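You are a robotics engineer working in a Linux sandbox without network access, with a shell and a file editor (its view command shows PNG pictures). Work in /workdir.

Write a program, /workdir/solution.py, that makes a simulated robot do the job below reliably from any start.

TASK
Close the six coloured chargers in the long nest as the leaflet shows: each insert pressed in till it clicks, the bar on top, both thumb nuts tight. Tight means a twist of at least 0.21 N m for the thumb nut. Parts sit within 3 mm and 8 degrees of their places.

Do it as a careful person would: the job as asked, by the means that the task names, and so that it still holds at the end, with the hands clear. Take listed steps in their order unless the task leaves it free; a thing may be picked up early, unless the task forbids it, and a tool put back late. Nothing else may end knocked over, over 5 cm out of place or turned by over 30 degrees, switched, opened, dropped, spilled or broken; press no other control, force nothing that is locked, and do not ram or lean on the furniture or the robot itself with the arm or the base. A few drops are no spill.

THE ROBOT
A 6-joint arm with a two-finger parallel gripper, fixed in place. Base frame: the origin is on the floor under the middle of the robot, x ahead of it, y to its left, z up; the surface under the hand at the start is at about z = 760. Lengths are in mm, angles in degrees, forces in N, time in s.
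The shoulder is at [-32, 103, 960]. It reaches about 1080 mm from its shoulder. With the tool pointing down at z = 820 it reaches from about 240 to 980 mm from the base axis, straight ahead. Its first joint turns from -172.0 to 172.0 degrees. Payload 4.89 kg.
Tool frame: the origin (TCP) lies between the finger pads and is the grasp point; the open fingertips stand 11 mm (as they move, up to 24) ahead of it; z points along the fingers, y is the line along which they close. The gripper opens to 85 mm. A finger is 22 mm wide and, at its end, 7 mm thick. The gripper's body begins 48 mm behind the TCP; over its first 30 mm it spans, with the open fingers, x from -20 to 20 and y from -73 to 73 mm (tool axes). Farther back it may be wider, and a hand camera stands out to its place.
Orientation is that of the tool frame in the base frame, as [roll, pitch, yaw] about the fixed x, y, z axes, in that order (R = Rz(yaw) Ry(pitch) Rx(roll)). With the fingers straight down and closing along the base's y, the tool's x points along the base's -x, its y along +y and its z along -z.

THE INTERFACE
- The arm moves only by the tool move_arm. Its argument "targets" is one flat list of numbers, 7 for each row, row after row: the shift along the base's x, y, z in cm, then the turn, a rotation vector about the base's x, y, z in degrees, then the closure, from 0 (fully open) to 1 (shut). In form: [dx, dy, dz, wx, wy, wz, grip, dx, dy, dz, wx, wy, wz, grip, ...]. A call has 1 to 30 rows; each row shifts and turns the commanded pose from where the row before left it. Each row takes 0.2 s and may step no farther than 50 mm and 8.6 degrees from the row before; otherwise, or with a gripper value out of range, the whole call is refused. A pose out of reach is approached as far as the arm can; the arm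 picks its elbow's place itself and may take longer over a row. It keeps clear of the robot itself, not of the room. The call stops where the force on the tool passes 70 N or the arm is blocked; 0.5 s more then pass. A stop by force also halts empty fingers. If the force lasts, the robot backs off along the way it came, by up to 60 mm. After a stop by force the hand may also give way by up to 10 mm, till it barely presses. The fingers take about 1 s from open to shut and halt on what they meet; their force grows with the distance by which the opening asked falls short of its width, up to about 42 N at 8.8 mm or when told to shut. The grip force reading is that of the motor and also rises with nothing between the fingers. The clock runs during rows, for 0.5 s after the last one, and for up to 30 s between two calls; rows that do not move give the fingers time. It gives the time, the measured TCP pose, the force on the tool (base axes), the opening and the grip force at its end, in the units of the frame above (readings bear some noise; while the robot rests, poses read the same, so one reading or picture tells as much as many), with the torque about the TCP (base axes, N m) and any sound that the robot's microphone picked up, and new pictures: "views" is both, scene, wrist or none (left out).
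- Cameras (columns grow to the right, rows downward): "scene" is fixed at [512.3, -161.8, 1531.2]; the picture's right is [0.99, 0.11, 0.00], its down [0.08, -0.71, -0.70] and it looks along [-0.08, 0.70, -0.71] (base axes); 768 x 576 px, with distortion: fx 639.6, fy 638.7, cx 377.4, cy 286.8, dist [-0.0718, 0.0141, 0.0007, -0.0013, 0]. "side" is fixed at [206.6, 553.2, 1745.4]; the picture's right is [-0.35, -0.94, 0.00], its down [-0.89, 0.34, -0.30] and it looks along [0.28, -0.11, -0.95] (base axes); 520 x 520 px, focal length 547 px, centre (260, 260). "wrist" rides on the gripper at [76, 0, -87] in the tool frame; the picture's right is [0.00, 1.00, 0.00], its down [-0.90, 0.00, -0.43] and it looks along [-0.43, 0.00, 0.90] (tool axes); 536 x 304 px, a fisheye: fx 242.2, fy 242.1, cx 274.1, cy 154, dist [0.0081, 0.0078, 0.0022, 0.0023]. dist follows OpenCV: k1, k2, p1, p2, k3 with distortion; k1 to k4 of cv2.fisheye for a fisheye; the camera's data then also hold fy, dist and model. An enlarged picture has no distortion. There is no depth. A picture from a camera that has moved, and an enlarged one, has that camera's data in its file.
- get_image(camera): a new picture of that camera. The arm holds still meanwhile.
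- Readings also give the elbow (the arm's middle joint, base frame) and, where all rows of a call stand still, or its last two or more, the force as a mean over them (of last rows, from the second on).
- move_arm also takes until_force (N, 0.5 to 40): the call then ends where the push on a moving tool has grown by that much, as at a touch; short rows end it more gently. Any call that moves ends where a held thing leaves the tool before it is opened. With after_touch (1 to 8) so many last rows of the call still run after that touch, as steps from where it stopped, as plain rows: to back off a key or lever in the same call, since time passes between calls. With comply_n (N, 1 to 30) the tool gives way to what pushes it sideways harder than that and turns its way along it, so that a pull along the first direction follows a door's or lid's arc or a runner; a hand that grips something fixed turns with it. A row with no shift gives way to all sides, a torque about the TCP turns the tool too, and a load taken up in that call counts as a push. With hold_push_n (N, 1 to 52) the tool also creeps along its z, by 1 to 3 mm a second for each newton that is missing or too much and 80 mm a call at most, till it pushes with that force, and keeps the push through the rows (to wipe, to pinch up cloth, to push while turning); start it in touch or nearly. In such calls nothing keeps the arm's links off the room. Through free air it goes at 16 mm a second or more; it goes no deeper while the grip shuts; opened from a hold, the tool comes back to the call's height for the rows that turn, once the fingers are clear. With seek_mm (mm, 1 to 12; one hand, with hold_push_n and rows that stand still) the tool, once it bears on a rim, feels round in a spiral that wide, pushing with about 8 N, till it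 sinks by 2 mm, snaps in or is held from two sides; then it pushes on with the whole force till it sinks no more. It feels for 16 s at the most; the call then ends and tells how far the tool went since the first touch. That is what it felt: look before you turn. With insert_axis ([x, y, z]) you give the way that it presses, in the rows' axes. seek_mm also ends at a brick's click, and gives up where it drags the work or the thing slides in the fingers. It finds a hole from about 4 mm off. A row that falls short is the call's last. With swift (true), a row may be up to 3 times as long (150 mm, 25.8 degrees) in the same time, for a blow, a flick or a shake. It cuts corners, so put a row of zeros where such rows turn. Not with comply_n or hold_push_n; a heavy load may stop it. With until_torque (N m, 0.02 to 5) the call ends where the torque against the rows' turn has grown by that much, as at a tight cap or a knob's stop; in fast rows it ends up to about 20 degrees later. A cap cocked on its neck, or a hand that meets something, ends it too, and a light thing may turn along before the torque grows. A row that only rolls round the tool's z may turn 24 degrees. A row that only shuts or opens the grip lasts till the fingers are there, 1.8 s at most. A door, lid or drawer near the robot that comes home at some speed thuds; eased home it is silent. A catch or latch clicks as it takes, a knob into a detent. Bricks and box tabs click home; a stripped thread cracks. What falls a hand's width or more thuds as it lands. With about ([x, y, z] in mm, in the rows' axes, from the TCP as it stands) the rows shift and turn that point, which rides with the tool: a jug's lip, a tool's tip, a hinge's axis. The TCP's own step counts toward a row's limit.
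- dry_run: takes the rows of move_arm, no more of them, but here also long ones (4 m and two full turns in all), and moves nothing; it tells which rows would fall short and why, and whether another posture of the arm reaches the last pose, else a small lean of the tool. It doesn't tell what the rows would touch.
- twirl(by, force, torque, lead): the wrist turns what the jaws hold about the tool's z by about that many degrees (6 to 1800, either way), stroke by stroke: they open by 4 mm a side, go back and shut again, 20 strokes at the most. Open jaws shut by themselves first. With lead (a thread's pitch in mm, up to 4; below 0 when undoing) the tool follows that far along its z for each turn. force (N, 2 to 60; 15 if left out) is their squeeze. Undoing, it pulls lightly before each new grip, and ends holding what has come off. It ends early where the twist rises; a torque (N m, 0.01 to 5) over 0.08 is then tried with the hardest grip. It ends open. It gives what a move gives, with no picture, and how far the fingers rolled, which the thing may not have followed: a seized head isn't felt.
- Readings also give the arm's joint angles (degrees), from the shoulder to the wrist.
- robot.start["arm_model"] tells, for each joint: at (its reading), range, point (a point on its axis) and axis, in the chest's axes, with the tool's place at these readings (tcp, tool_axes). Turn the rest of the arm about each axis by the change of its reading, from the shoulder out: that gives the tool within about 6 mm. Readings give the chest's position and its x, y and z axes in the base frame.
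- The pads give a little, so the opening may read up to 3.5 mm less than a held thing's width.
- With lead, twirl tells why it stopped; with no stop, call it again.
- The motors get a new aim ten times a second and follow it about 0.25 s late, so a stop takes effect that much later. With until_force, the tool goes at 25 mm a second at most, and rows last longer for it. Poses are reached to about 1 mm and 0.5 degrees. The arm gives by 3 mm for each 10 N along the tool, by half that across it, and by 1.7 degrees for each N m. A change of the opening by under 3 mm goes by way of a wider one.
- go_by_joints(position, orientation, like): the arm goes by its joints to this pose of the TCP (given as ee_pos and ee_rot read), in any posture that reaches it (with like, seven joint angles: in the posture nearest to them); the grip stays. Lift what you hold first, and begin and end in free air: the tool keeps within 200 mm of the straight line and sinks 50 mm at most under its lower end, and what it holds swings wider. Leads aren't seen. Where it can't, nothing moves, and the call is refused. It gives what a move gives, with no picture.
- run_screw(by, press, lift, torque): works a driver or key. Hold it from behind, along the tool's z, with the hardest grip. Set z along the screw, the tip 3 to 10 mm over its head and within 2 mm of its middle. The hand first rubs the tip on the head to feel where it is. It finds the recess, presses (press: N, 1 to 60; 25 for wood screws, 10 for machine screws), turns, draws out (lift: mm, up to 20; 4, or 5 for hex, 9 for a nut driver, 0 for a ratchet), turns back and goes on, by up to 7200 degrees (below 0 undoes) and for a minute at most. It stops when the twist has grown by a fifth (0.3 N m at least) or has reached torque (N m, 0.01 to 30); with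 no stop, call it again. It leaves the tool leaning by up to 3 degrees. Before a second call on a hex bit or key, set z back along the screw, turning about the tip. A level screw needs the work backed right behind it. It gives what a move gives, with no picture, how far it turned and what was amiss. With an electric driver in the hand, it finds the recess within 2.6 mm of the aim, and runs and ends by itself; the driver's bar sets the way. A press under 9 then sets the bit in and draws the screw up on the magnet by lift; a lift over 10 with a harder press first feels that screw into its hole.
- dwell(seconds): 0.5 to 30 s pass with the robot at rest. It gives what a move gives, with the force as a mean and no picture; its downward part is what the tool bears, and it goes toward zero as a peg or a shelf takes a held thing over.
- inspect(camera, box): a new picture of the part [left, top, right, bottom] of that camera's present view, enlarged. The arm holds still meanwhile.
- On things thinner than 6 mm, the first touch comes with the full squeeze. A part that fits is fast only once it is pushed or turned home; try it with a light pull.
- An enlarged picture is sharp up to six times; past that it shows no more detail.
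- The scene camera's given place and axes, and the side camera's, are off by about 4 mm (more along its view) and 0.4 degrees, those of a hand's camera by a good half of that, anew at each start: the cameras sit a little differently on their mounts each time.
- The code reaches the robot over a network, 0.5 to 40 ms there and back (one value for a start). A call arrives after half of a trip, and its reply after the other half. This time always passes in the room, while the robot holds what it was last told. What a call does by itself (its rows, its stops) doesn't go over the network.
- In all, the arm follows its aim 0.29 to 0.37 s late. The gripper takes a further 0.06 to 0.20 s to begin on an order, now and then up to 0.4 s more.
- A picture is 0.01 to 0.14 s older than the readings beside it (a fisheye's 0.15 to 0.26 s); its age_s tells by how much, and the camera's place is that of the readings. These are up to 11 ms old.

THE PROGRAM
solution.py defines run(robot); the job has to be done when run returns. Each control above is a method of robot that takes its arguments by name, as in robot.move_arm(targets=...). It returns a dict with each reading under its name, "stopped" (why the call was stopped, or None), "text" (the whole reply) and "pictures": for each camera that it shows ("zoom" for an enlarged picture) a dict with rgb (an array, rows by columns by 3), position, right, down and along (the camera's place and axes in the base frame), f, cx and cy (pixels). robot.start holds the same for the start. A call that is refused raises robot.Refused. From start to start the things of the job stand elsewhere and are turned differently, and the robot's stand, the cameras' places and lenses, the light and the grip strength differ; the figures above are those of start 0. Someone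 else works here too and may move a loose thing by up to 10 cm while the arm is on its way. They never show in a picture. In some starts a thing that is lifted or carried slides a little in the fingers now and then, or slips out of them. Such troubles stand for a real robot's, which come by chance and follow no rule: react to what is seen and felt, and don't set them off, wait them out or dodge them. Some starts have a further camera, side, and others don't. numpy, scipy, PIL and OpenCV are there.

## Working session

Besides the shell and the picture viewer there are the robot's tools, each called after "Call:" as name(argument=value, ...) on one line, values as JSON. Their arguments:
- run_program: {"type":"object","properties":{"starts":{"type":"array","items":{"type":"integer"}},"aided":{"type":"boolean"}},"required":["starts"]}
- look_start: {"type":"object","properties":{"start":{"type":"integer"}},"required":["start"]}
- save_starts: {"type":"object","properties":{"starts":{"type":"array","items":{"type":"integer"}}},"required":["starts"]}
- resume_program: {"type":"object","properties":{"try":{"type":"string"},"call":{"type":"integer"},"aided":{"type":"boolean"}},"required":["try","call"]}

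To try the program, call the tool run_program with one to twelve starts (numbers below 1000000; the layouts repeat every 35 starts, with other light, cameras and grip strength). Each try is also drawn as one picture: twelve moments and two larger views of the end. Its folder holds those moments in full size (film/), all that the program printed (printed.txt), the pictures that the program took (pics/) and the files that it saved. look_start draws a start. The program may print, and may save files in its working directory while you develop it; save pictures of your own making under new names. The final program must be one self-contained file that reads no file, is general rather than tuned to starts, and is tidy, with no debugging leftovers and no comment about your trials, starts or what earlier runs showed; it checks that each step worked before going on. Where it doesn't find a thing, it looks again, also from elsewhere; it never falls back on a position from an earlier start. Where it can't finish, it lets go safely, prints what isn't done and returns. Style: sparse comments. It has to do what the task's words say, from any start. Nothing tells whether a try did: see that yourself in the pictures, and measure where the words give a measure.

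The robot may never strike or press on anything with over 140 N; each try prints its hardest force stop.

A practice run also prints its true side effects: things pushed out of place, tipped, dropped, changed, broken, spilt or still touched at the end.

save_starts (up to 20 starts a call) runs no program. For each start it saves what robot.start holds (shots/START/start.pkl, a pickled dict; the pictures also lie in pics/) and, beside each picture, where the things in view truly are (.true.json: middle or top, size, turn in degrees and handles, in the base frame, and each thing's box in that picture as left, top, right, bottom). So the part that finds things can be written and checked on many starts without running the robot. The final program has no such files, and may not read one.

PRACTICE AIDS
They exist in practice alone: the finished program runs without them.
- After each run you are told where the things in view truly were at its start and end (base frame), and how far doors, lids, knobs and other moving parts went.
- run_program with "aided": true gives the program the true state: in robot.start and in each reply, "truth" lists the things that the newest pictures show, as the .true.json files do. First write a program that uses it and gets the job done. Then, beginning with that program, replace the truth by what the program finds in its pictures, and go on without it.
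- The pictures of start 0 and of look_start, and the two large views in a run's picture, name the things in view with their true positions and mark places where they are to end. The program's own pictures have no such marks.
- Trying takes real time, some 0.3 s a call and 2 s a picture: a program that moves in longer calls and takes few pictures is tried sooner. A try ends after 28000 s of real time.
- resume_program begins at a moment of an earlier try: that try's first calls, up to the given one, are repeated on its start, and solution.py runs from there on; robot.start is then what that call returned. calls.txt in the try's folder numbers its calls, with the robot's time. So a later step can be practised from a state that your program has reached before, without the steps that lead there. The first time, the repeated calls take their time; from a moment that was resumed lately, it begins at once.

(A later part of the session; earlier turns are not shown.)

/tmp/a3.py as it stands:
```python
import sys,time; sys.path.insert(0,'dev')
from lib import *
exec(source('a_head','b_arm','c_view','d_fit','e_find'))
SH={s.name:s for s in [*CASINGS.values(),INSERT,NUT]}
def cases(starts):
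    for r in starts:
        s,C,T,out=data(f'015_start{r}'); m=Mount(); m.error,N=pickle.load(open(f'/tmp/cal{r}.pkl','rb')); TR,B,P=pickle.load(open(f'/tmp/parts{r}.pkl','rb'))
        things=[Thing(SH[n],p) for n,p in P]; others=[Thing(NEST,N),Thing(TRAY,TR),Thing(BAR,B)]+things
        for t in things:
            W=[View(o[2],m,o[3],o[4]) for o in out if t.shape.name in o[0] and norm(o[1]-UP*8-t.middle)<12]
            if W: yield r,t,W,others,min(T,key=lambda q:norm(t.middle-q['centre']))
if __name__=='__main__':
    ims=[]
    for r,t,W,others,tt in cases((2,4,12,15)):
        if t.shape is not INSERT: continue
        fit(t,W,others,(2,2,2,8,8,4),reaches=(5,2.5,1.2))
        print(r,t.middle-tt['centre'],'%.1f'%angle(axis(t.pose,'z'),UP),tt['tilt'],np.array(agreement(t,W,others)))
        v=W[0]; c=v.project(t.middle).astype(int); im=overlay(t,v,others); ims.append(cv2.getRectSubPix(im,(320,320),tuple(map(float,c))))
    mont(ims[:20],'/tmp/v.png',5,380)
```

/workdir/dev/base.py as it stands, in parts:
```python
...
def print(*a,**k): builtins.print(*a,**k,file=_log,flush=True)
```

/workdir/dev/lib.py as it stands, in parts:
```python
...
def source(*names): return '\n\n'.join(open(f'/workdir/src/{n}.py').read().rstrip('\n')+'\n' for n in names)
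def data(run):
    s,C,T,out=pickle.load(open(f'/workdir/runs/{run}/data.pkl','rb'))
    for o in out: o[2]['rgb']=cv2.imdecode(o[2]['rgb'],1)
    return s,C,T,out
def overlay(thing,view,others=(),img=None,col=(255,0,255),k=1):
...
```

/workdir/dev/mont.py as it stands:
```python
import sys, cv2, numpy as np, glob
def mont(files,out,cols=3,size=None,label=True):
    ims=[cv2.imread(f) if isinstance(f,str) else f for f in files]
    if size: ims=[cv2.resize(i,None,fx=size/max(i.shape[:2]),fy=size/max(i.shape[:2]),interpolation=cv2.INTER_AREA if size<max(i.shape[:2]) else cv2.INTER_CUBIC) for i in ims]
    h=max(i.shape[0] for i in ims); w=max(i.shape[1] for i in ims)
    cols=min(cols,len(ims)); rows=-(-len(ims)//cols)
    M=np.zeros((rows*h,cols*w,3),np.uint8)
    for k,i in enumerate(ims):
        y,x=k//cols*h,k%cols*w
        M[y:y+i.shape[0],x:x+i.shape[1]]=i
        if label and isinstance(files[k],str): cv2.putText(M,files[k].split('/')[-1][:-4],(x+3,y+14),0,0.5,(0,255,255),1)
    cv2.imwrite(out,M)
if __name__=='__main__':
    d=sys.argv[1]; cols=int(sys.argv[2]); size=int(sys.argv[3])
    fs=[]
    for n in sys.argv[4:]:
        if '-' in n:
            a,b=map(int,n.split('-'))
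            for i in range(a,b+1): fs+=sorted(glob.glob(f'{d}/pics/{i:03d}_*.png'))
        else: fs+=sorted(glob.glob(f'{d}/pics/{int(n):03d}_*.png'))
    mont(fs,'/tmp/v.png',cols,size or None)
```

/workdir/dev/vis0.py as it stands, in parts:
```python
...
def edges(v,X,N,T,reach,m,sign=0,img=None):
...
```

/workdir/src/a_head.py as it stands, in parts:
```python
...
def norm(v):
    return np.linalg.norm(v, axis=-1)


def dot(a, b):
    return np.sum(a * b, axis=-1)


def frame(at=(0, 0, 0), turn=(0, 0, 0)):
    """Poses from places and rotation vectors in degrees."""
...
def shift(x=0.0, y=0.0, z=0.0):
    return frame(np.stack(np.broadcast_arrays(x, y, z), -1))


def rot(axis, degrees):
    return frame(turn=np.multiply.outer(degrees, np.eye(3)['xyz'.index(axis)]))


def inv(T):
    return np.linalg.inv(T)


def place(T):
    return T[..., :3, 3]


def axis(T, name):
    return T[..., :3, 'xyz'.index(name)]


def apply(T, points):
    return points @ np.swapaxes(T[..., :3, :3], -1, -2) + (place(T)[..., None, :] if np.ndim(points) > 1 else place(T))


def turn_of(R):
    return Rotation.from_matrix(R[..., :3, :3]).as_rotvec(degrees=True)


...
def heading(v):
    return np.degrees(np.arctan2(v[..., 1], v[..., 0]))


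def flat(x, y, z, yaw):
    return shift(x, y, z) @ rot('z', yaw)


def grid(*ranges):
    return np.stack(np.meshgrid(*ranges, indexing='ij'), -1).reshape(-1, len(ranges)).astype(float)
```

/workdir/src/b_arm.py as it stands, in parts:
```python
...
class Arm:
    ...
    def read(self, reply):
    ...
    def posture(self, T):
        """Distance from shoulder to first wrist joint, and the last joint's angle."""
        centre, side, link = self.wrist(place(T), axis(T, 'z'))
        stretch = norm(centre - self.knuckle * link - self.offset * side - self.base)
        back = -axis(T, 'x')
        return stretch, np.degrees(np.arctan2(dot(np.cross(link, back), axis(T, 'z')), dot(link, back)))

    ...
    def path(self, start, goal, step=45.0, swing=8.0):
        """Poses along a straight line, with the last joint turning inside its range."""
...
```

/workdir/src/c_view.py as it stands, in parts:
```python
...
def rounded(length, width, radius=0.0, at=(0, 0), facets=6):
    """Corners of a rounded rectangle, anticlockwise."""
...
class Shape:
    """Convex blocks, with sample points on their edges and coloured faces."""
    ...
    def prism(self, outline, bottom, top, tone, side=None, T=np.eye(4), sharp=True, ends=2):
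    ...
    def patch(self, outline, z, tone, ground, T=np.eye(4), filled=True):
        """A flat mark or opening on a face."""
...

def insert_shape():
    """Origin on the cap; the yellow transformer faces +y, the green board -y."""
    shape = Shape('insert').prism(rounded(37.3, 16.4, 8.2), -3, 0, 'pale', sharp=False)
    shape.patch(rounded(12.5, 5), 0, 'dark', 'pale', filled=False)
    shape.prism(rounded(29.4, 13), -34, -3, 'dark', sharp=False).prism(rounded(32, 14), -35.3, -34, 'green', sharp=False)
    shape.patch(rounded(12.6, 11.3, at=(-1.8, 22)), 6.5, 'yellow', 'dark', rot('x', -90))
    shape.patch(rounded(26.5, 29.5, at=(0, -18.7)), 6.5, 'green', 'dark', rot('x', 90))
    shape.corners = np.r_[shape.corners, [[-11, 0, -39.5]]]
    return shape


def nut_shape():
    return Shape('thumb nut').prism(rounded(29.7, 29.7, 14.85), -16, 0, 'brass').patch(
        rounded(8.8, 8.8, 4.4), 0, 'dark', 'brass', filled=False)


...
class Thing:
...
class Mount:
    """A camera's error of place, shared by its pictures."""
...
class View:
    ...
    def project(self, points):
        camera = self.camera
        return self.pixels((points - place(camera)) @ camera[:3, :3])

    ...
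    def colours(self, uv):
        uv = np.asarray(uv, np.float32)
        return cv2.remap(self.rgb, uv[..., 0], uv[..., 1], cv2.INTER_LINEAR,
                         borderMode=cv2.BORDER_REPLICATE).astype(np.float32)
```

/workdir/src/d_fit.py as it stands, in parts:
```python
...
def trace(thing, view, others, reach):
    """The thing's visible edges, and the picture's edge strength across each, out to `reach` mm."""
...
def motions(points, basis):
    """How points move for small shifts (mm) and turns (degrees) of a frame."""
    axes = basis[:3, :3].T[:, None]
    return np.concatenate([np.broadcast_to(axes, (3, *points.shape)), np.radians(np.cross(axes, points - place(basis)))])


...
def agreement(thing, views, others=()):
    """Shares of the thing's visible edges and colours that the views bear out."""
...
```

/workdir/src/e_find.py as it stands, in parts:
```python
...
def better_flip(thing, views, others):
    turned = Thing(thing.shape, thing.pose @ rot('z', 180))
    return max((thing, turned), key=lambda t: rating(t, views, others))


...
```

```bash
cd /workdir && python3 - <<'E'
import sys; sys.path.insert(0,'dev')
from lib import *
exec(source('a_head'))
D=pickle.load(open('dev/layouts.pkl','rb'))
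for k,(s,C,T) in sorted(D.items(),key=lambda kv:kv[1][0]):
    TR=flat(*C,0,-45); L=[]
    for t in T:
        p=apply(inv(TR),np.array(t['centre'])); n=t['name'].split()
        kind=n[1]
        std=(kind=='casing' and p[2]==793 and abs(p[1]+66)<4) or (kind=='insert' and p[2]==789 and abs(p[1])<4) or (kind=='nut' and p[2]==793) or (kind=='bar' and p[2]==792 and abs(p[0])<5)
        if not std: L.append('%s(%d,%d,%d y%d t%d r%d)'%(kind[:3],*p,(t['yaw']+45+180)%360-180,t['tilt'],norm(np.array(t['centre'][:2])-[60,0])))
    print(s,len(T),' '.join(L))
E
```

```text
0 16 nes(-124,-214,806 y19 t0 r557) cas(251,-74,788 y171 t0 r716) cas(-215,19,788 y-74 t0 r806) ins(-8,137,767 y-171 t87 r889) ins(155,-131,767 y83 t87 r635) nut(-146,-84,796 y145 t0 r688)
1 16 nes(60,-181,806 y-177 t0 r572) cas(-197,19,788 y104 t0 r801) cas(264,-96,788 y148 t0 r699) bar(33,83,794 y-178 t0 r835) ins(-9,-129,767 y3 t87 r623)
2 16 nes(67,-200,806 y161 t0 r609) ins(-35,118,779 y-32 t8 r920) ins(-142,-125,767 y69 t87 r686) ins(-153,111,779 y8 t19 r922) ins(257,-80,767 y-114 t87 r776) ins(-125,-178,767 y74 t87 r631) nut(154,21,796 y179 t0 r844)
3 16 nes(-98,-215,806 y-179 t0 r648) cas(-192,45,788 y80 t0 r923) cas(-41,-123,788 y-12 t0 r732) cas(209,-153,788 y-66 t0 r724) cas(36,-111,788 y-179 t0 r741) ins(114,-140,767 y-163 t87 r718) ins(-110,129,779 y165 t8 r990) ins(80,127,779 y161 t8 r982)
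4 16 nes(16,-188,806 y12 t0 r663) cas(195,-83,788 y-20 t0 r789) ins(-112,113,778 y21 t26 r975) ins(-28,120,767 y-103 t87 r974) ins(-212,55,767 y112 t87 r937) ins(145,119,779 y169 t8 r980) nut(111,20,796 y162 t0 r878)
5 16 nes(27,-189,806 y-2 t0 r600) cas(-42,138,788 y3 t0 r930) ins(24,121,767 y-180 t87 r910) ins(117,133,779 y122 t8 r928) ins(195,-98,767 y157 t87 r713) nut(-145,-85,796 y28 t0 r723)
6 16 nes(-8,-214,806 y158 t0 r535) ins(-209,-58,767 y-179 t87 r643) ins(-18,124,767 y13 t87 r853) ins(208,-96,767 y-131 t87 r747) nut(-137,1,796 y-24 t0 r710)
7 16 nes(34,-213,806 y-1 t0 r652) cas(272,-204,788 y71 t0 r656) bar(6,72,794 y172 t0 r939)
8 16 nes(-9,-221,806 y-2 t0 r586) cas(-52,-130,788 y14 t0 r683) cas(139,-129,788 y-157 t0 r676) cas(205,-153,788 y114 t0 r662) ins(-194,21,767 y-167 t87 r865) ins(-106,-132,767 y103 t87 r692) ins(47,-147,767 y-71 t87 r655) ins(26,120,779 y117 t8 r923) nut(-155,-60,796 y-145 t0 r775)
9 16 nes(26,-209,806 y6 t0 r593) cas(257,-137,788 y-19 t0 r706) ins(-195,52,767 y-6 t87 r881) ins(125,-118,767 y-90 t87 r691) ins(-71,-123,779 y-172 t8 r685)
10 16 nes(-43,-195,806 y8 t0 r606) cas(163,-171,788 y140 t0 r660) cas(273,-155,788 y-80 t0 r714) cas(-221,24,788 y78 t0 r849) ins(-95,137,767 y-144 t87 r942) ins(54,123,767 y169 t87 r929)
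11 16 nes(89,-223,806 y-18 t0 r555) cas(100,120,788 y-161 t0 r891) cas(-250,15,788 y9 t0 r787) ins(-8,129,767 y169 t87 r884)
12 16 nes(-95,-195,806 y-6 t0 r608) ins(-203,38,767 y161 t87 r851) ins(97,-142,773 y-5 t87 r684) ins(47,109,779 y179 t8 r921) ins(133,-162,767 y-148 t87 r675) ins(197,-73,767 y101 t87 r780)
13 16 nes(31,-208,806 y-10 t0 r543) cas(246,-88,788 y-114 t0 r701) cas(-166,-129,788 y98 t0 r650) cas(69,-115,788 y-7 t0 r638) ins(-210,21,767 y-65 t87 r808) ins(49,133,767 y-169 t87 r886) ins(-72,128,767 y-2 t87 r885) ins(-1,123,767 y-12 t87 r876)
14 16 nes(-83,-221,806 y-6 t0 r533) cas(-180,-132,788 y157 t0 r638) cas(84,-114,788 y-180 t0 r648) ins(-194,36,767 y-176 t87 r806) ins(-43,121,767 y4 t87 r874) ins(25,115,779 y57 t15 r869) nut(143,-12,796 y-48 t0 r759)
15 16 nes(79,-214,806 y-5 t0 r690) cas(99,-118,788 y-165 t0 r787) cas(-228,8,770 y-72 t90 r944) cas(192,-130,788 y166 t0 r790) ins(-32,-147,767 y177 t87 r756) ins(-31,121,767 y-109 t87 r1025) nut(158,3,796 y73 t0 r916)
16 16 nes(-135,-186,806 y11 t0 r674) cas(-195,17,788 y75 t0 r886) cas(148,-213,788 y108 t0 r663) cas(195,-83,788 y-135 t0 r801) ins(107,120,767 y94 t87 r982) ins(82,-160,767 y-78 t87 r700) ins(78,-221,767 y-10 t87 r640) nut(-153,-53,796 y60 t0 r808) nut(161,-16,796 y-17 t0 r857)
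17 16 nes(116,-216,806 y-159 t0 r652) cas(237,-87,788 y-45 t0 r809) cas(-105,-192,788 y100 t0 r664) cas(-240,29,788 y146 t0 r907) ins(-66,111,779 y-179 t8 r965) ins(3,131,767 y177 t87 r984) nut(156,15,796 y114 t0 r887)
18 16 nes(38,-196,806 y5 t0 r716) cas(25,114,788 y144 t0 r1022) ins(-241,2,767 y145 t87 r920) ins(-96,-109,779 y170 t8 r793) ins(201,-111,767 y-54 t87 r839) nut(161,-59,796 y-87 t0 r877)
19 16 nes(-54,-211,806 y-176 t0 r595) cas(279,-115,788 y-97 t0 r734) ins(-230,11,767 y109 t87 r851) ins(-28,111,779 y-1 t8 r915)
```

```bash
cd /workdir && python3 - <<'E'
import sys; sys.path.insert(0,'dev')
from lib import *
s,C,T,out=data('015_start12')
mont([o[2]['rgb'][...,::-1] for o in out if o[0]=='power insert'][:10]+[out[0][2]['rgb'][...,::-1],out[2][2]['rgb'][...,::-1]],'/tmp/v.png',4,440)
E
```

```text
(no output)
```

View /tmp/v.png

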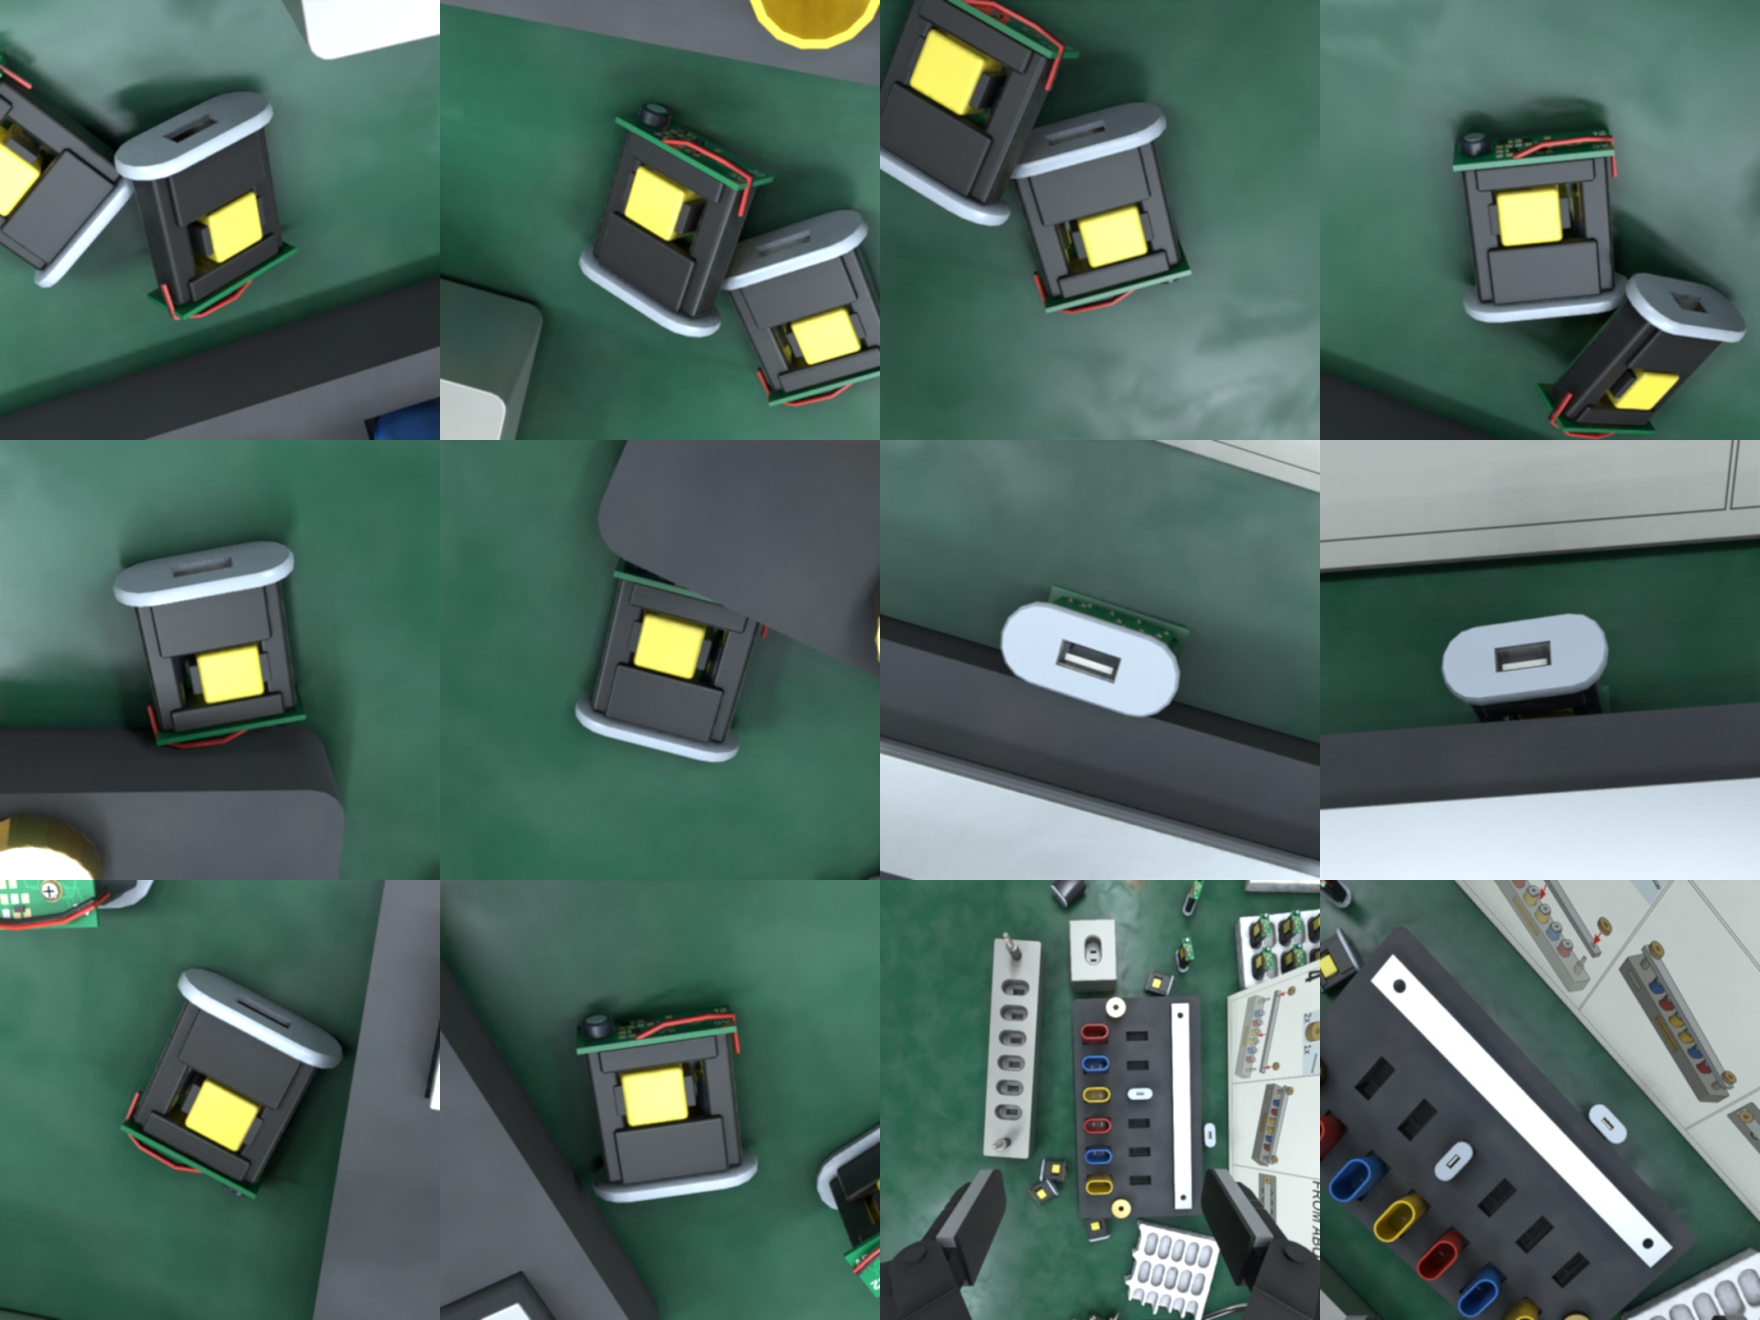

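```bash
cd /workdir && cat > /tmp/a5.py <<'E'
exec(open('/tmp/a3.py').read().split("if __name__")[0])
from scipy.spatial import cKDTree
D=dict(cl=37.1,cw=16.1,ct=3.3,ul=12.1,uw=5.3,bl=29.4,by1=5.9,by0=6.7,z1=34.8,z2=36.0,pl=32.7,pw=13.85,py=0,px=0,tl=12.8,tw=11.8,tx=-1.8,tz=22.7,ty=7.0,gl=26.7,g0=4.5,g1=33.5)
def make(d):
    globals().update({'_'+k:v for k,v in d.items()})
    shape = Shape('insert').prism(rounded(_cl, _cw, _cw/2), -_ct, 0, 'pale', sharp=False)
    shape.patch(rounded(_ul, _uw), 0, 'dark', 'pale', filled=False)
    shape.prism(rounded(_bl, _by1+_by0,at=(0,(_by1-_by0)/2)), -_z1, -_ct, 'dark', sharp=False,ends=0).prism(rounded(_pl, _pw,at=(_px,_py)), -_z2, -_z1, 'green', sharp=False)
    shape.patch(rounded(_tl, _tw, at=(_tx, _tz)), max(_ty,_by1), 'yellow', 'dark', rot('x', -90))
    shape.patch(rounded(_gl, _g1-_g0, at=(0, -(_g0+_g1)/2)), _by0, 'green', 'dark', rot('x', 90))
    shape.corners = np.r_[shape.corners, [[-11, 0, -39.5]]]
    return shape
K=[]
for r,t,W,others,tt in cases((1,2,4,5,6,8,12,13,15,18)):
    if t.shape is not INSERT or tt['centre'][2] not in (767,789): continue
    at=t.middle
    if tt['tilt']>80:
        R=min((rot('z',tt['yaw']+f)@rot('x',s) for f in (0,180) for s in (87,-87)),key=lambda R:norm(turn_of(R@inv(t.pose))))
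    else:
        t=better_flip(t,W,others); R=min((rot('z',tt['yaw']+f) for f in (0,180)),key=lambda R:norm(turn_of(R@inv(t.pose))))
    others=[o for o in others[:3]]
    t.pose=frame(at)@R@frame(-INSERT.middle); K.append((t,W,others,tt))
keys=list(D); n=len(keys)
for rnd in range(10):
    sh=make(D); dsh=[]
    for k in keys:
        for e in (1e-3,-1e-3):
            s2=make({**D,k:D[k]+e})
            if s2.edges.shape==sh.edges.shape: dsh.append((s2.edges[:,:3]-sh.edges[:,:3])/e); break
    dsh=np.array(dsh); tree=cKDTree(sh.edges[:,:3])
    H=np.eye(n)*.5; g=np.zeros(n); tot=0
    for t,W,o,tt in K:
        t.shape=sh
        lying=tt['tilt']>80
        t.pose[2,3]=767.3 if lying else 807.9
        fit(t,W,o,(1.5,1.5,.05,.3,.3,2),frame(place(t.pose)),reaches=(3,1.5) if rnd<2 else (1.5,))
        J=[];R_=[];w=[]
        for v in W:
            tr=trace(t,v,o,1.5)
            if not tr: continue
            p,ac,val,sc=tr; idx=tree.query(apply(inv(t.pose),p))[1]
            mv=np.r_[dsh[:,idx]@t.pose[:3,:3].T,motions(p,frame(place(t.pose)))]
            J.append(dot(v.project(p+.1*mv)-v.project(p),ac).T/.1)
            gap=1.5*PROFILE; pull=val**2*np.exp(-.5*(gap/(.7 if rnd<6 else .4))**2)
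            R_.append((pull*gap).sum(1)/(pull.sum(1)+1e-6)); w.append(pull.max(1)); tot+=(val*np.exp(-.5*(gap/.3)**2)).max(1).mean()
        J=np.concatenate(J);R_=np.concatenate(R_);w=np.concatenate(w)
        A=J.T@(w[:,None]*J); b=J.T@(w*R_); A[n:,n:]+=np.diag(np.array([3,3,.15,.2,.2,3.])**-2)*.2
        S=np.linalg.solve(A[n:,n:],np.c_[A[n:,:n],b[n:]])
        H+=A[:n,:n]-A[:n,n:]@S[:,:n]; g+=b[:n]-A[:n,n:]@S[:,n]
    d=np.linalg.solve(H,g)
    for k,x in zip(keys,d): D[k]+=x
    print('%.3f'%(tot/2/len(K)),' '.join('%s=%.2f'%kv for kv in D.items()),flush=True)
mont([cv2.getRectSubPix(overlay(t,W[k],o),(320,320),tuple(map(float,W[k].project(t.middle)))) for t,W,o,tt in K[:10] for k in (0,1)],'/tmp/v.png',5,380)
E
python3 /tmp/a5.py
```

```text
0.603 cl=36.89 cw=15.79 ct=3.00 ul=11.91 uw=5.05 bl=29.44 by1=6.02 by0=6.39 z1=35.06 z2=35.92 pl=32.73 pw=13.47 py=0.04 px=0.01 tl=12.85 tw=12.11 tx=-1.96 tz=22.79 ty=6.66 gl=27.19 g0=3.99 g1=34.04
0.632 cl=36.79 cw=15.74 ct=2.84 ul=11.82 uw=4.94 bl=29.47 by1=6.09 by0=6.10 z1=35.16 z2=35.86 pl=32.76 pw=13.13 py=0.07 px=-0.01 tl=12.88 tw=12.24 tx=-2.04 tz=22.78 ty=6.45 gl=27.49 g0=3.68 g1=34.40
0.632 cl=36.76 cw=15.71 ct=2.79 ul=11.80 uw=4.86 bl=29.47 by1=6.20 by0=6.02 z1=35.22 z2=35.82 pl=32.76 pw=12.93 py=0.05 px=-0.03 tl=12.89 tw=12.32 tx=-2.06 tz=22.77 ty=6.34 gl=27.71 g0=3.56 g1=34.58
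0.632 cl=36.75 cw=15.70 ct=2.78 ul=11.78 uw=4.81 bl=29.45 by1=6.33 by0=6.03 z1=35.26 z2=35.76 pl=32.77 pw=12.82 py=0.02 px=-0.04 tl=12.90 tw=12.36 tx=-2.08 tz=22.77 ty=6.28 gl=27.85 g0=3.51 g1=34.67
0.626 cl=36.74 cw=15.69 ct=2.78 ul=11.78 uw=4.79 bl=29.46 by1=6.27 by0=6.07 z1=35.30 z2=35.68 pl=32.78 pw=12.79 py=-0.01 px=-0.06 tl=12.90 tw=12.38 tx=-2.09 tz=22.77 ty=6.28 gl=27.95 g0=3.47 g1=34.70
0.627 cl=36.74 cw=15.69 ct=2.77 ul=11.78 uw=4.76 bl=29.44 by1=6.42 by0=6.12 z1=35.35 z2=35.58 pl=32.80 pw=12.86 py=-0.04 px=-0.08 tl=12.90 tw=12.40 tx=-2.10 tz=22.76 ty=6.23 gl=28.02 g0=3.47 g1=34.77
0.626 cl=36.79 cw=15.76 ct=2.78 ul=11.87 uw=5.00 bl=29.41 by1=6.43 by0=6.10 z1=35.27 z2=35.48 pl=32.87 pw=13.11 py=-0.10 px=-0.09 tl=12.84 tw=12.39 tx=-2.08 tz=22.74 ty=6.23 gl=27.99 g0=3.43 g1=34.69
0.634 cl=36.81 cw=15.79 ct=2.79 ul=11.91 uw=5.12 bl=29.40 by1=6.43 by0=6.04 z1=35.26 z2=35.39 pl=32.93 pw=13.37 py=-0.14 px=-0.09 tl=12.82 tw=12.39 tx=-2.08 tz=22.75 ty=6.23 gl=27.97 g0=3.42 g1=34.64
0.637 cl=36.82 cw=15.81 ct=2.79 ul=11.96 uw=5.18 bl=29.38 by1=6.44 by0=5.94 z1=35.29 z2=35.28 pl=32.98 pw=13.71 py=-0.16 px=-0.10 tl=12.81 tw=12.39 tx=-2.07 tz=22.75 ty=6.23 gl=27.96 g0=3.40 g1=34.60
0.644 cl=36.83 cw=15.82 ct=2.80 ul=11.98 uw=5.21 bl=29.38 by1=6.45 by0=5.78 z1=35.35 z2=35.17 pl=33.02 pw=14.05 py=-0.17 px=-0.10 tl=12.80 tw=12.40 tx=-2.07 tz=22.76 ty=6.23 gl=27.93 g0=3.32 g1=34.59
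```

View /tmp/v.png

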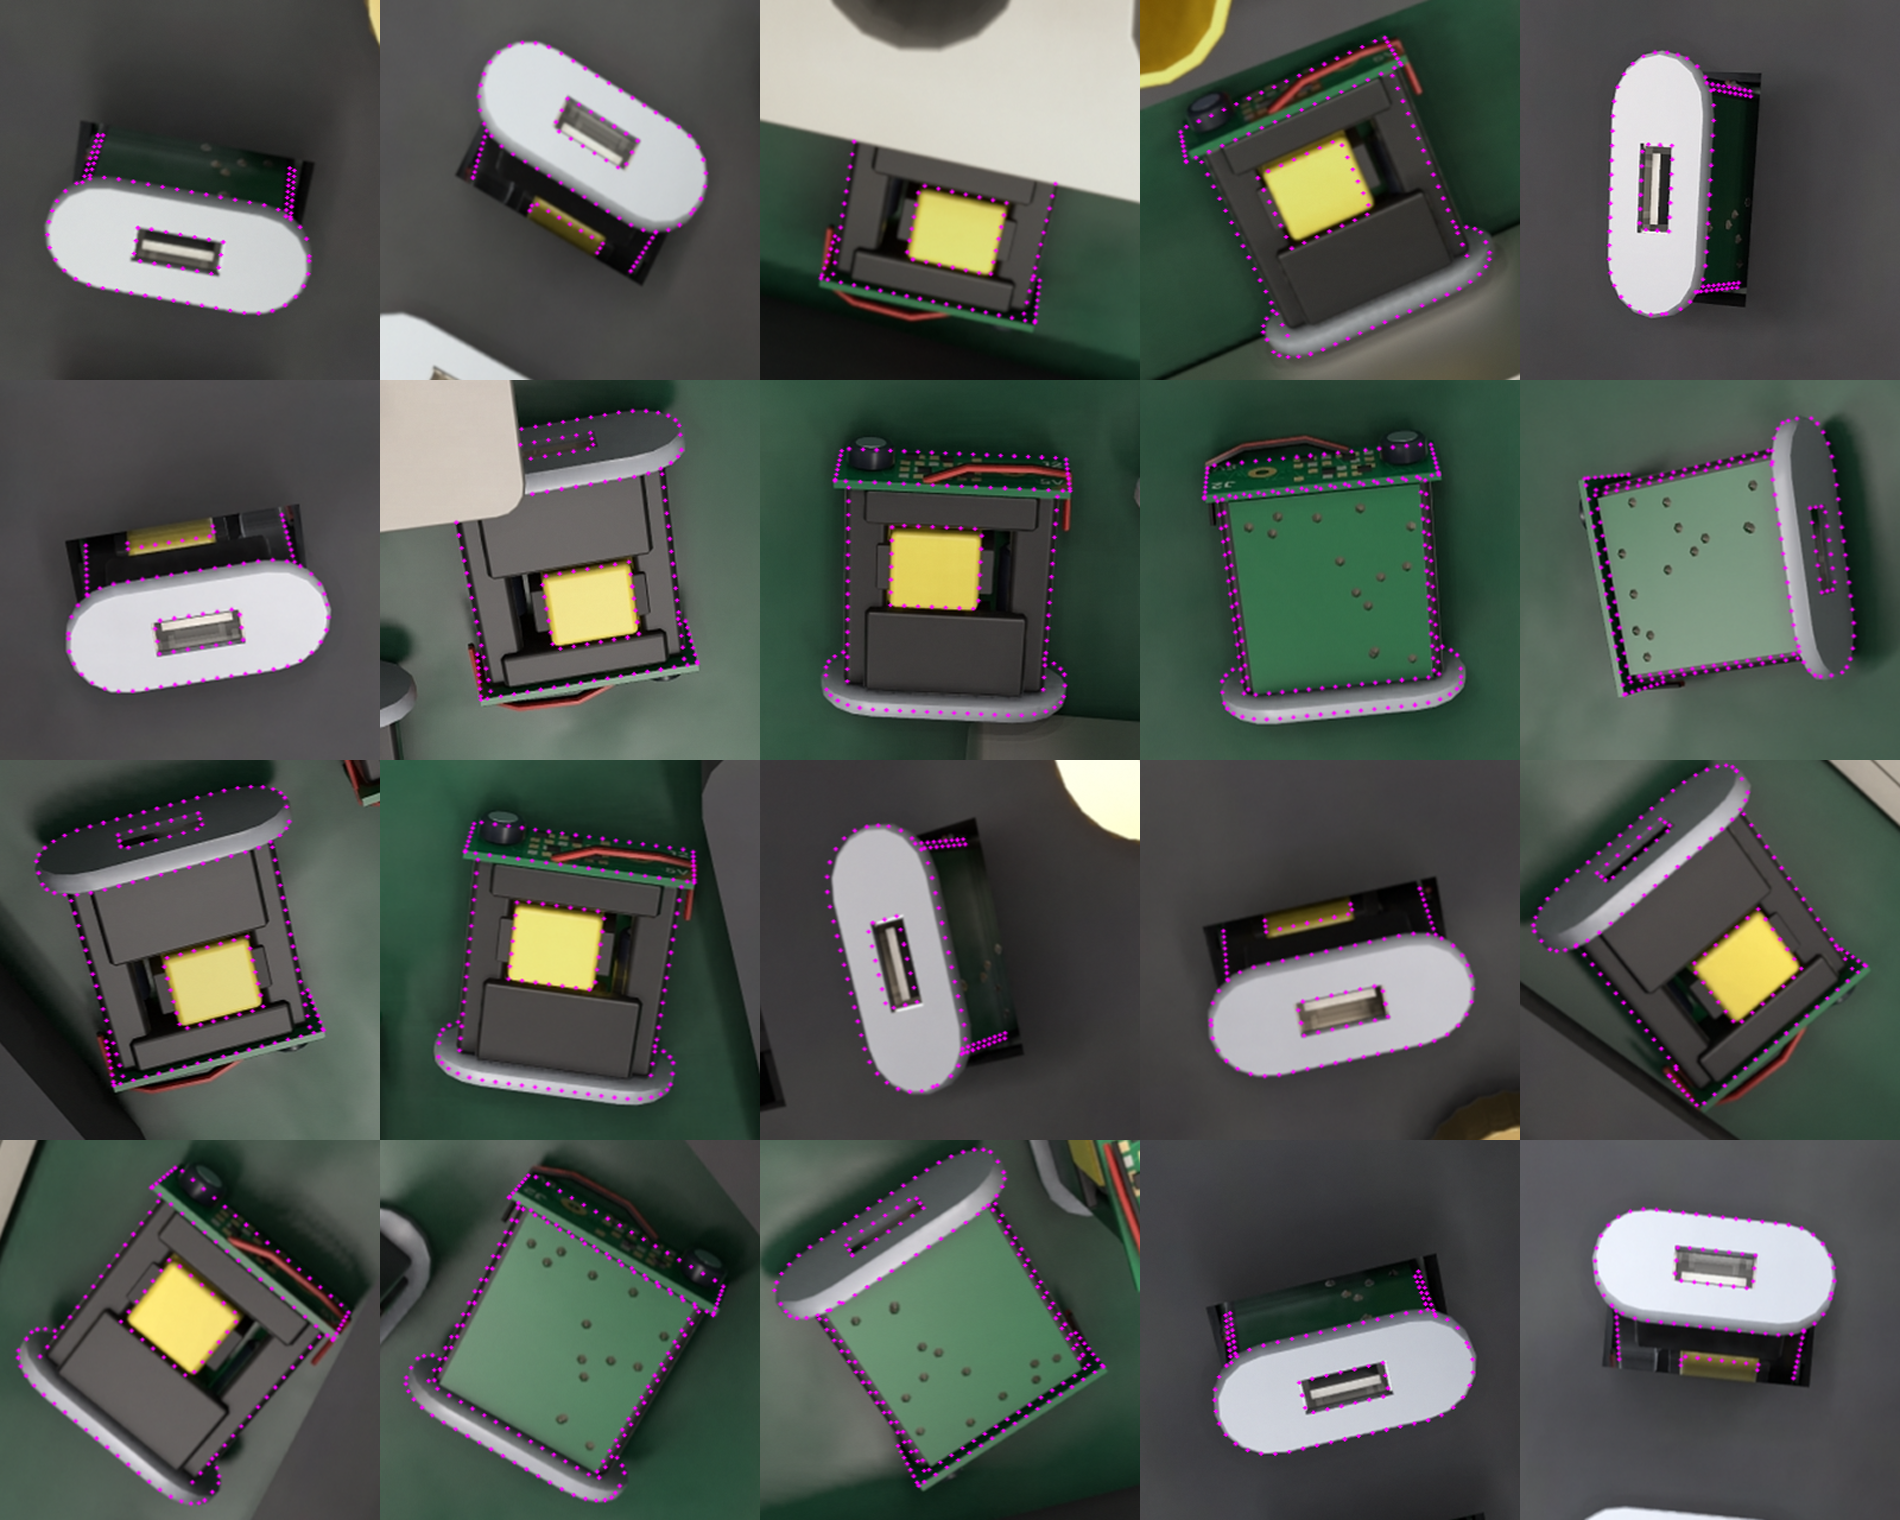

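```bash
cd /workdir && python3 - <<'E'
import re
s=open('src/c_view.py').read()
a=s.index('def insert_shape'); b=s.index('def nut_shape')
s=s[:a]+'''def insert_shape():
    """Origin on the cap; the yellow transformer faces +y, the green board -y."""
    shape = Shape('insert').prism(rounded(36.9, 15.9, 7.95), -2.9, 0, 'pale', sharp=False)
    shape.patch(rounded(12, 5.2), 0, 'dark', 'pale', filled=False)
    shape.prism(rounded(29.4, 12.5), -34.8, -2.9, 'dark', sharp=False, ends=0)
    shape.prism(rounded(33, 13.8), -35.7, -34.8, 'green', sharp=False)
    shape.patch(rounded(12.8, 12.4, at=(-2.05, 22.75)), 6.25, 'yellow', 'dark', rot('x', -90))
    shape.patch(rounded(27.9, 31, at=(0, -19)), 6.25, 'green', 'dark', rot('x', 90))
    shape.corners = np.r_[shape.corners, [[-11, 0, -39.5]]]
    return shape


'''+s[b:]
open('src/c_view.py','w').write(s)
E
cat > /tmp/b1.py <<'E'
exec(open('/tmp/a3.py').read().split("if __name__")[0])
ims=[]
LEAF=Shape('leaflet',8.0).prism(rounded(420,297,at=(0,148.5)),-3,0,'pale')
for r in (1,2,4,5,6,8,12,13,15,18):
    s,C,T,out=data(f'015_start{r}'); m=Mount(); m.error,N=pickle.load(open(f'/tmp/cal{r}.pkl','rb')); TR,B,P=pickle.load(open(f'/tmp/parts{r}.pkl','rb'))
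    V=[View(o[2],m,o[3],o[4]) for o in out if o[0] in('over','tile')]
    L=Thing(LEAF,TR@shift(41,165,-28)@rot('x',60))
    fit(L,V,spread=(8,8,0,3,0,2),basis=TR@shift(41,165,-28),reaches=(25,10,4))
    X=inv(TR)@L.pose; print(r,heading(axis(TR,'x')),place(X),turn_of(X),agreement(L,V))
    sc=pickle.load(open(f'shots/{r}/start.pkl','rb'))['pictures']; print('    scene cam in tray',apply(inv(TR),np.array(sc['scene']['position'])),'side' in sc, 'base',apply(inv(TR),np.array([60,0,760.])))
    if r in(4,12,15):
        ims+=[overlay(L,V[0]),overlay(L,V[1]),overlay(L,View(sc['scene'],Mount()))]
mont(ims,'/tmp/v.png',3,600)
E
python3 /tmp/b1.py
```

```text
1 -45.04536877975857 [ 31.34 153.97 -27.77] [60.41 -0.4  -0.68] (np.float64(0.873417817315705), np.float64(0.9286738323200027))
    scene cam in tray [ 676.49 -893.48  857.94] True base [  20.89 -752.87  -27.36]
2 -45.033535685171906 [ 53.33 161.74 -27.85] [60.09 -0.14 -0.22] (np.float64(0.8730678906767738), np.float64(0.8838178727002106))
    scene cam in tray [ 501.28 -331.4   823.29] True base [ -28.92 -802.79  -27.51]
4 -45.08778526919883 [ 29.19 155.12 -27.56] [60.11  0.06  0.1 ] (np.float64(0.8189355507964042), np.float64(0.9211520544034214))
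    scene cam in tray [ 725.52 -556.01 1011.72] True base [  21.69 -852.38  -27.08]
5 -44.15401953875224 [ 58.89 172.41 -28.21] [60.18 -0.83 -1.39] (np.float64(0.8636648876554048), np.float64(0.898072584565672))
    scene cam in tray [-765.16 -325.98  571.06] True base [  10.15 -789.46  -27.64]
6 -45.034180869594884 [ 57.75 161.84 -27.87] [60.59 -0.05 -0.08] (np.float64(0.8646297582687882), np.float64(0.9289650310530833))
    scene cam in tray [ 584.21 -308.84  760.58] True base [-229.22 -702.54  -27.22]
8 -45.03091468485371 [ 52.31 161.08 -27.84] [59.64  0.44  0.72] (np.float64(0.8799546601501769), np.float64(0.9116714554383446))
    scene cam in tray [-639.67 -320.97  695.07] True base [  70.66 -802.12  -27.13]
12 -44.982602279992534 [ 30.59 154.84 -27.44] [60.07 -0.02 -0.04] (np.float64(0.8503541793793902), np.float64(0.945547654809375))
    scene cam in tray [ 580.34 -318.23  718.42] True base [ -79.68 -802.25  -26.98]
13 -45.036644740269374 [ 38.81 165.54 -28.01] [60.18 -0.38 -0.65] (np.float64(0.8899335584736677), np.float64(0.9467149978675167))
    scene cam in tray [-518.57 -312.88  780.66] True base [  21.23 -752.78  -27.04]
15 -45.07966383260508 [ 29.54 154.95 -27.83] [61.    0.02  0.04] (np.float64(0.9027403806078427), np.float64(0.9168887762891668))
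    scene cam in tray [ 671.9  -272.86  638.33] True base [  21.25 -902.53  -27.27]
18 -45.02917746566675 [ 30.28 155.19 -27.82] [60.71  0.07  0.12] (np.float64(0.8805129540110961), np.float64(0.9320189964575644))
    scene cam in tray [-742.45 -276.92  561.54] True base [ -79.   -902.51  -27.56]
```

View /tmp/v.png

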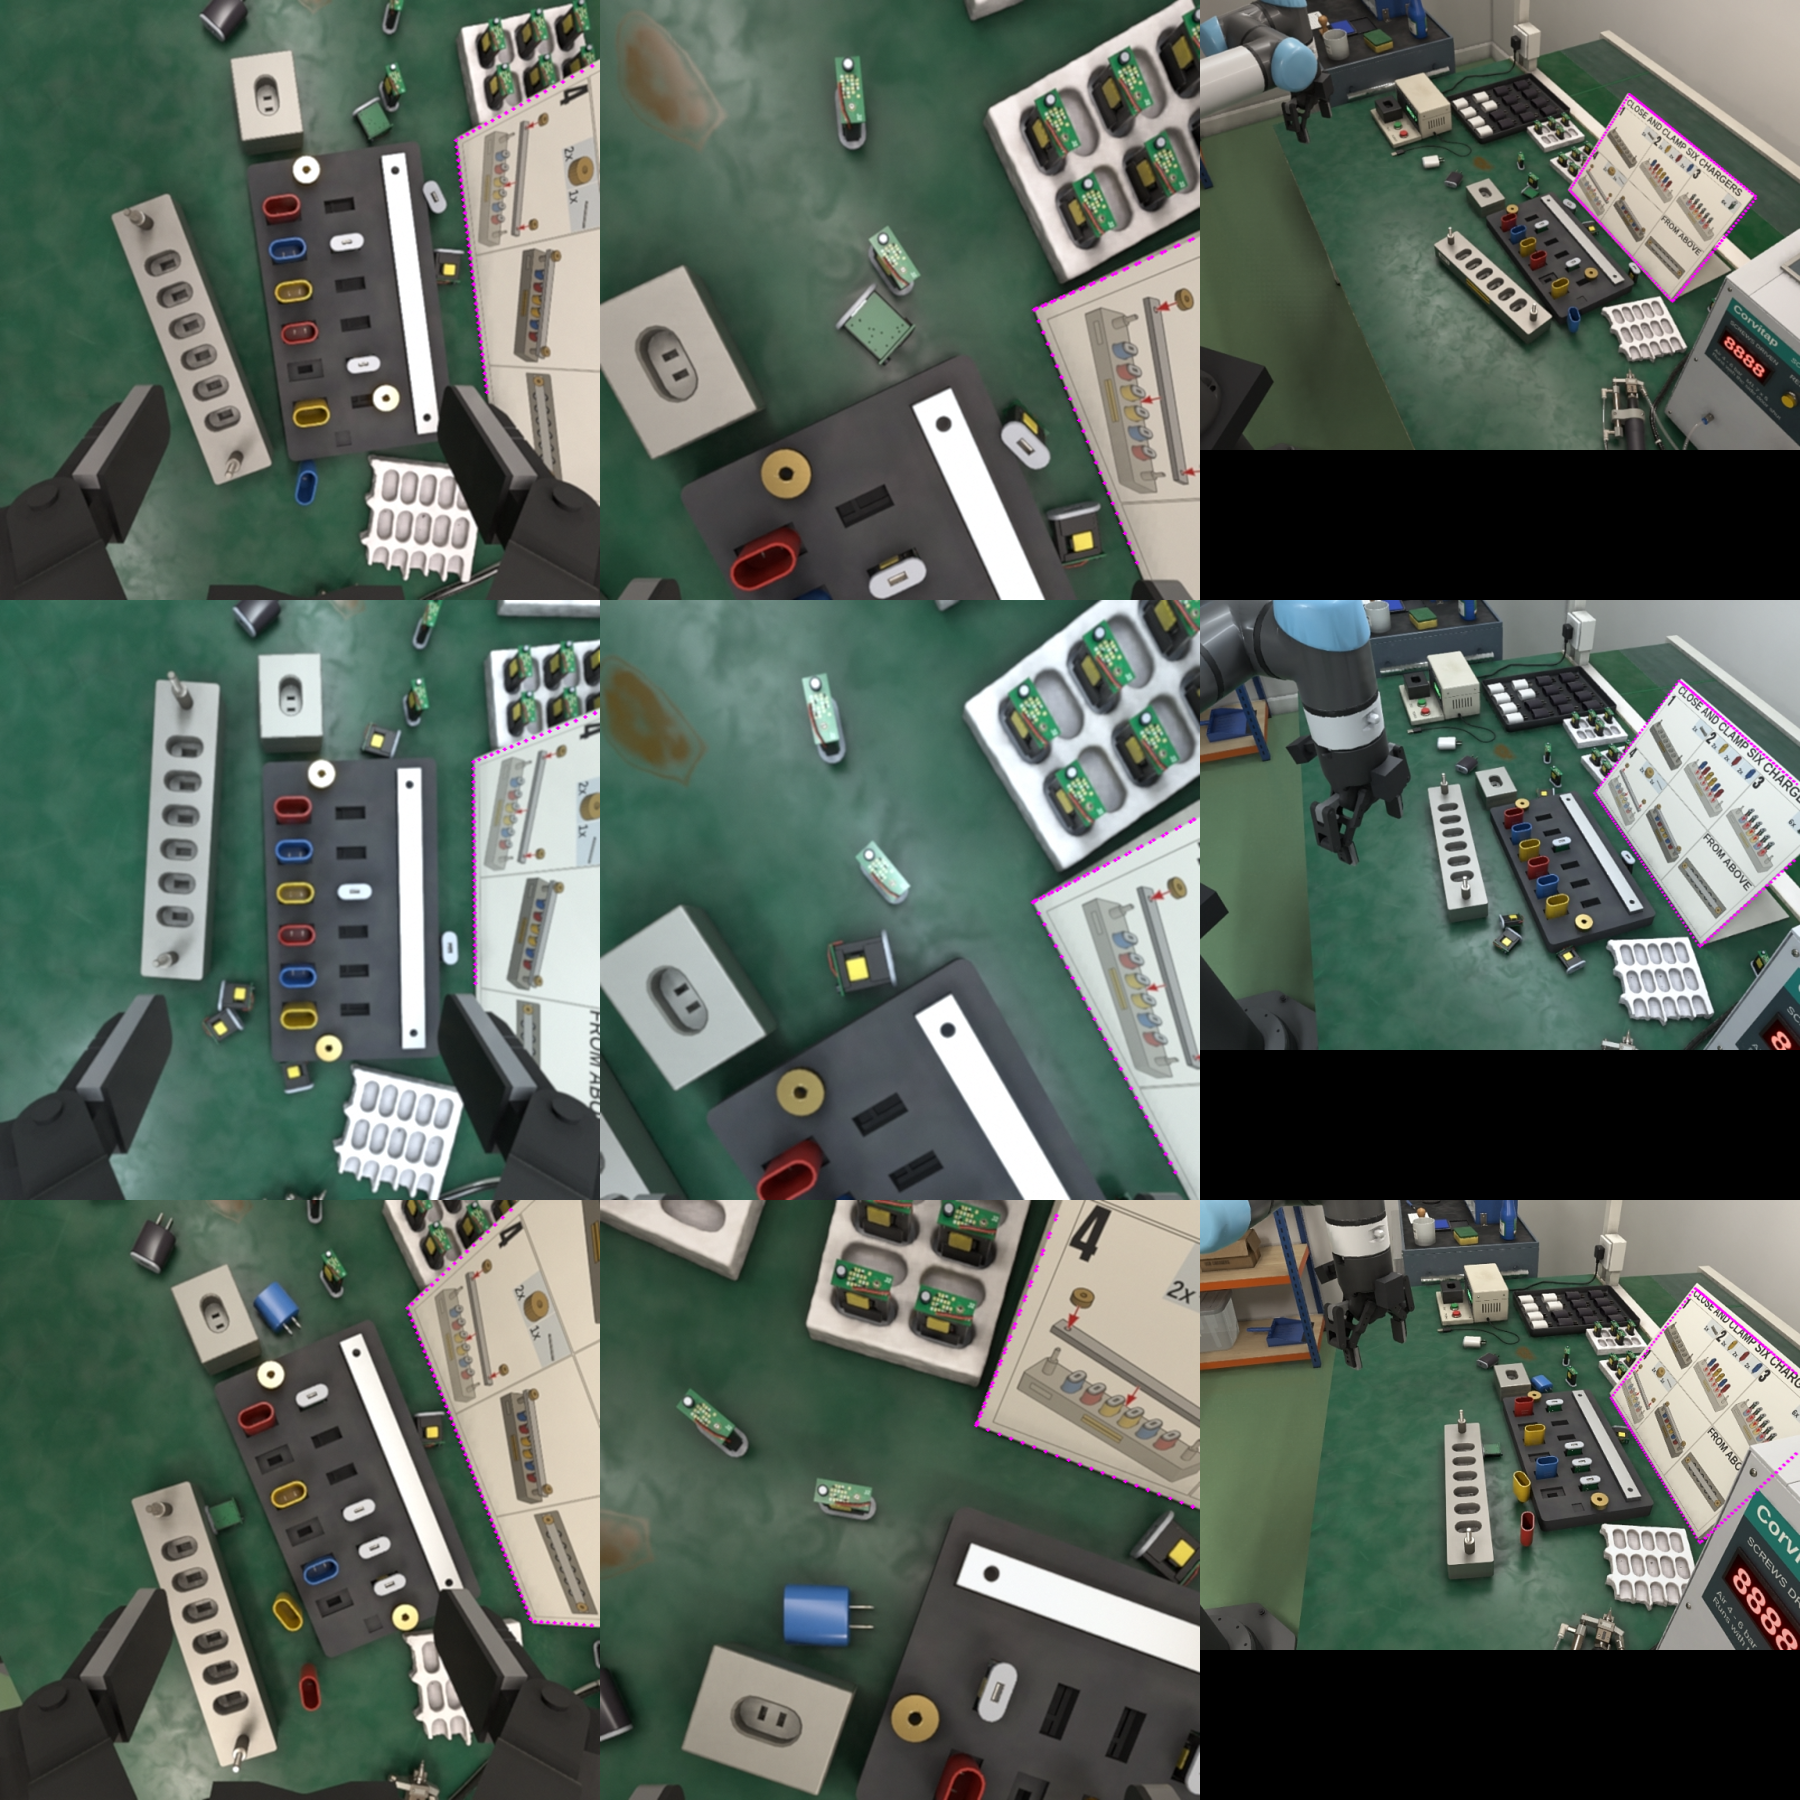

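```bash
cd /workdir && cat > /tmp/b2.py <<'E'
exec(open('/tmp/a3.py').read().split("if __name__")[0])
class R: pass
rb=R(); rb.start=pickle.load(open('shots/0/start.pkl','rb')); a=Arm(rb)
print(a.base,a.upper,a.fore,a.offset,a.knuckle,a.hand,rb.start['arm_model']['range'],a.posture(a.pose))
print(np.array(rb.start['arm_model']['point'])+[0,0,960])
ims=[]
for r in (1,2,4,5,6,8,12,13,15,18):
    s,C,T,out=data(f'015_start{r}'); m=Mount(); m.error,N=pickle.load(open(f'/tmp/cal{r}.pkl','rb'))
    V=[View(o[2],m,o[3],o[4]) for o in out if o[0]=='nest']
    row=[]
    for v in V[:2]:
        sg=np.sign(apply(inv(N),place(v.camera))[1])
        g=grid(np.arange(0,-41,-.5),np.arange(-165,165,.5)); P=apply(N,np.c_[g[:,1],np.full(len(g),35*sg),g[:,0]])
        row.append(v.colours(v.project(P).reshape(82,660,2)).astype(np.uint8)[...,::-1])
    ims.append(np.hstack(row))
cv2.imwrite('/tmp/v.png',np.vstack(ims))
E
python3 /tmp/b2.py
```

```text
[ 60.    0.  960.2] 425.0285542885513 392.0088871281532 134.00851963708374 99.99569381421804 242.00000251751237 [[-170.0, 170.0], [-95.0, 112.0], [0.0, 0.0], [2.0, 164.0], [-66.0, 273.0], [-170.0, 170.0], [-175.0, 175.0]] (np.float64(537.3518642963686), np.float64(41.838314481489135))
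[[  60.     0.   960. ]
 [ -32.   102.8  960. ]
 [ -32.   102.8  960. ]
 [  65.7   14.5 1384.8]
 [ 353.7  272.1 1318.7]
 [ 269.   366.8 1318.7]
 [ 343.5  433.5 1218.7]]
```

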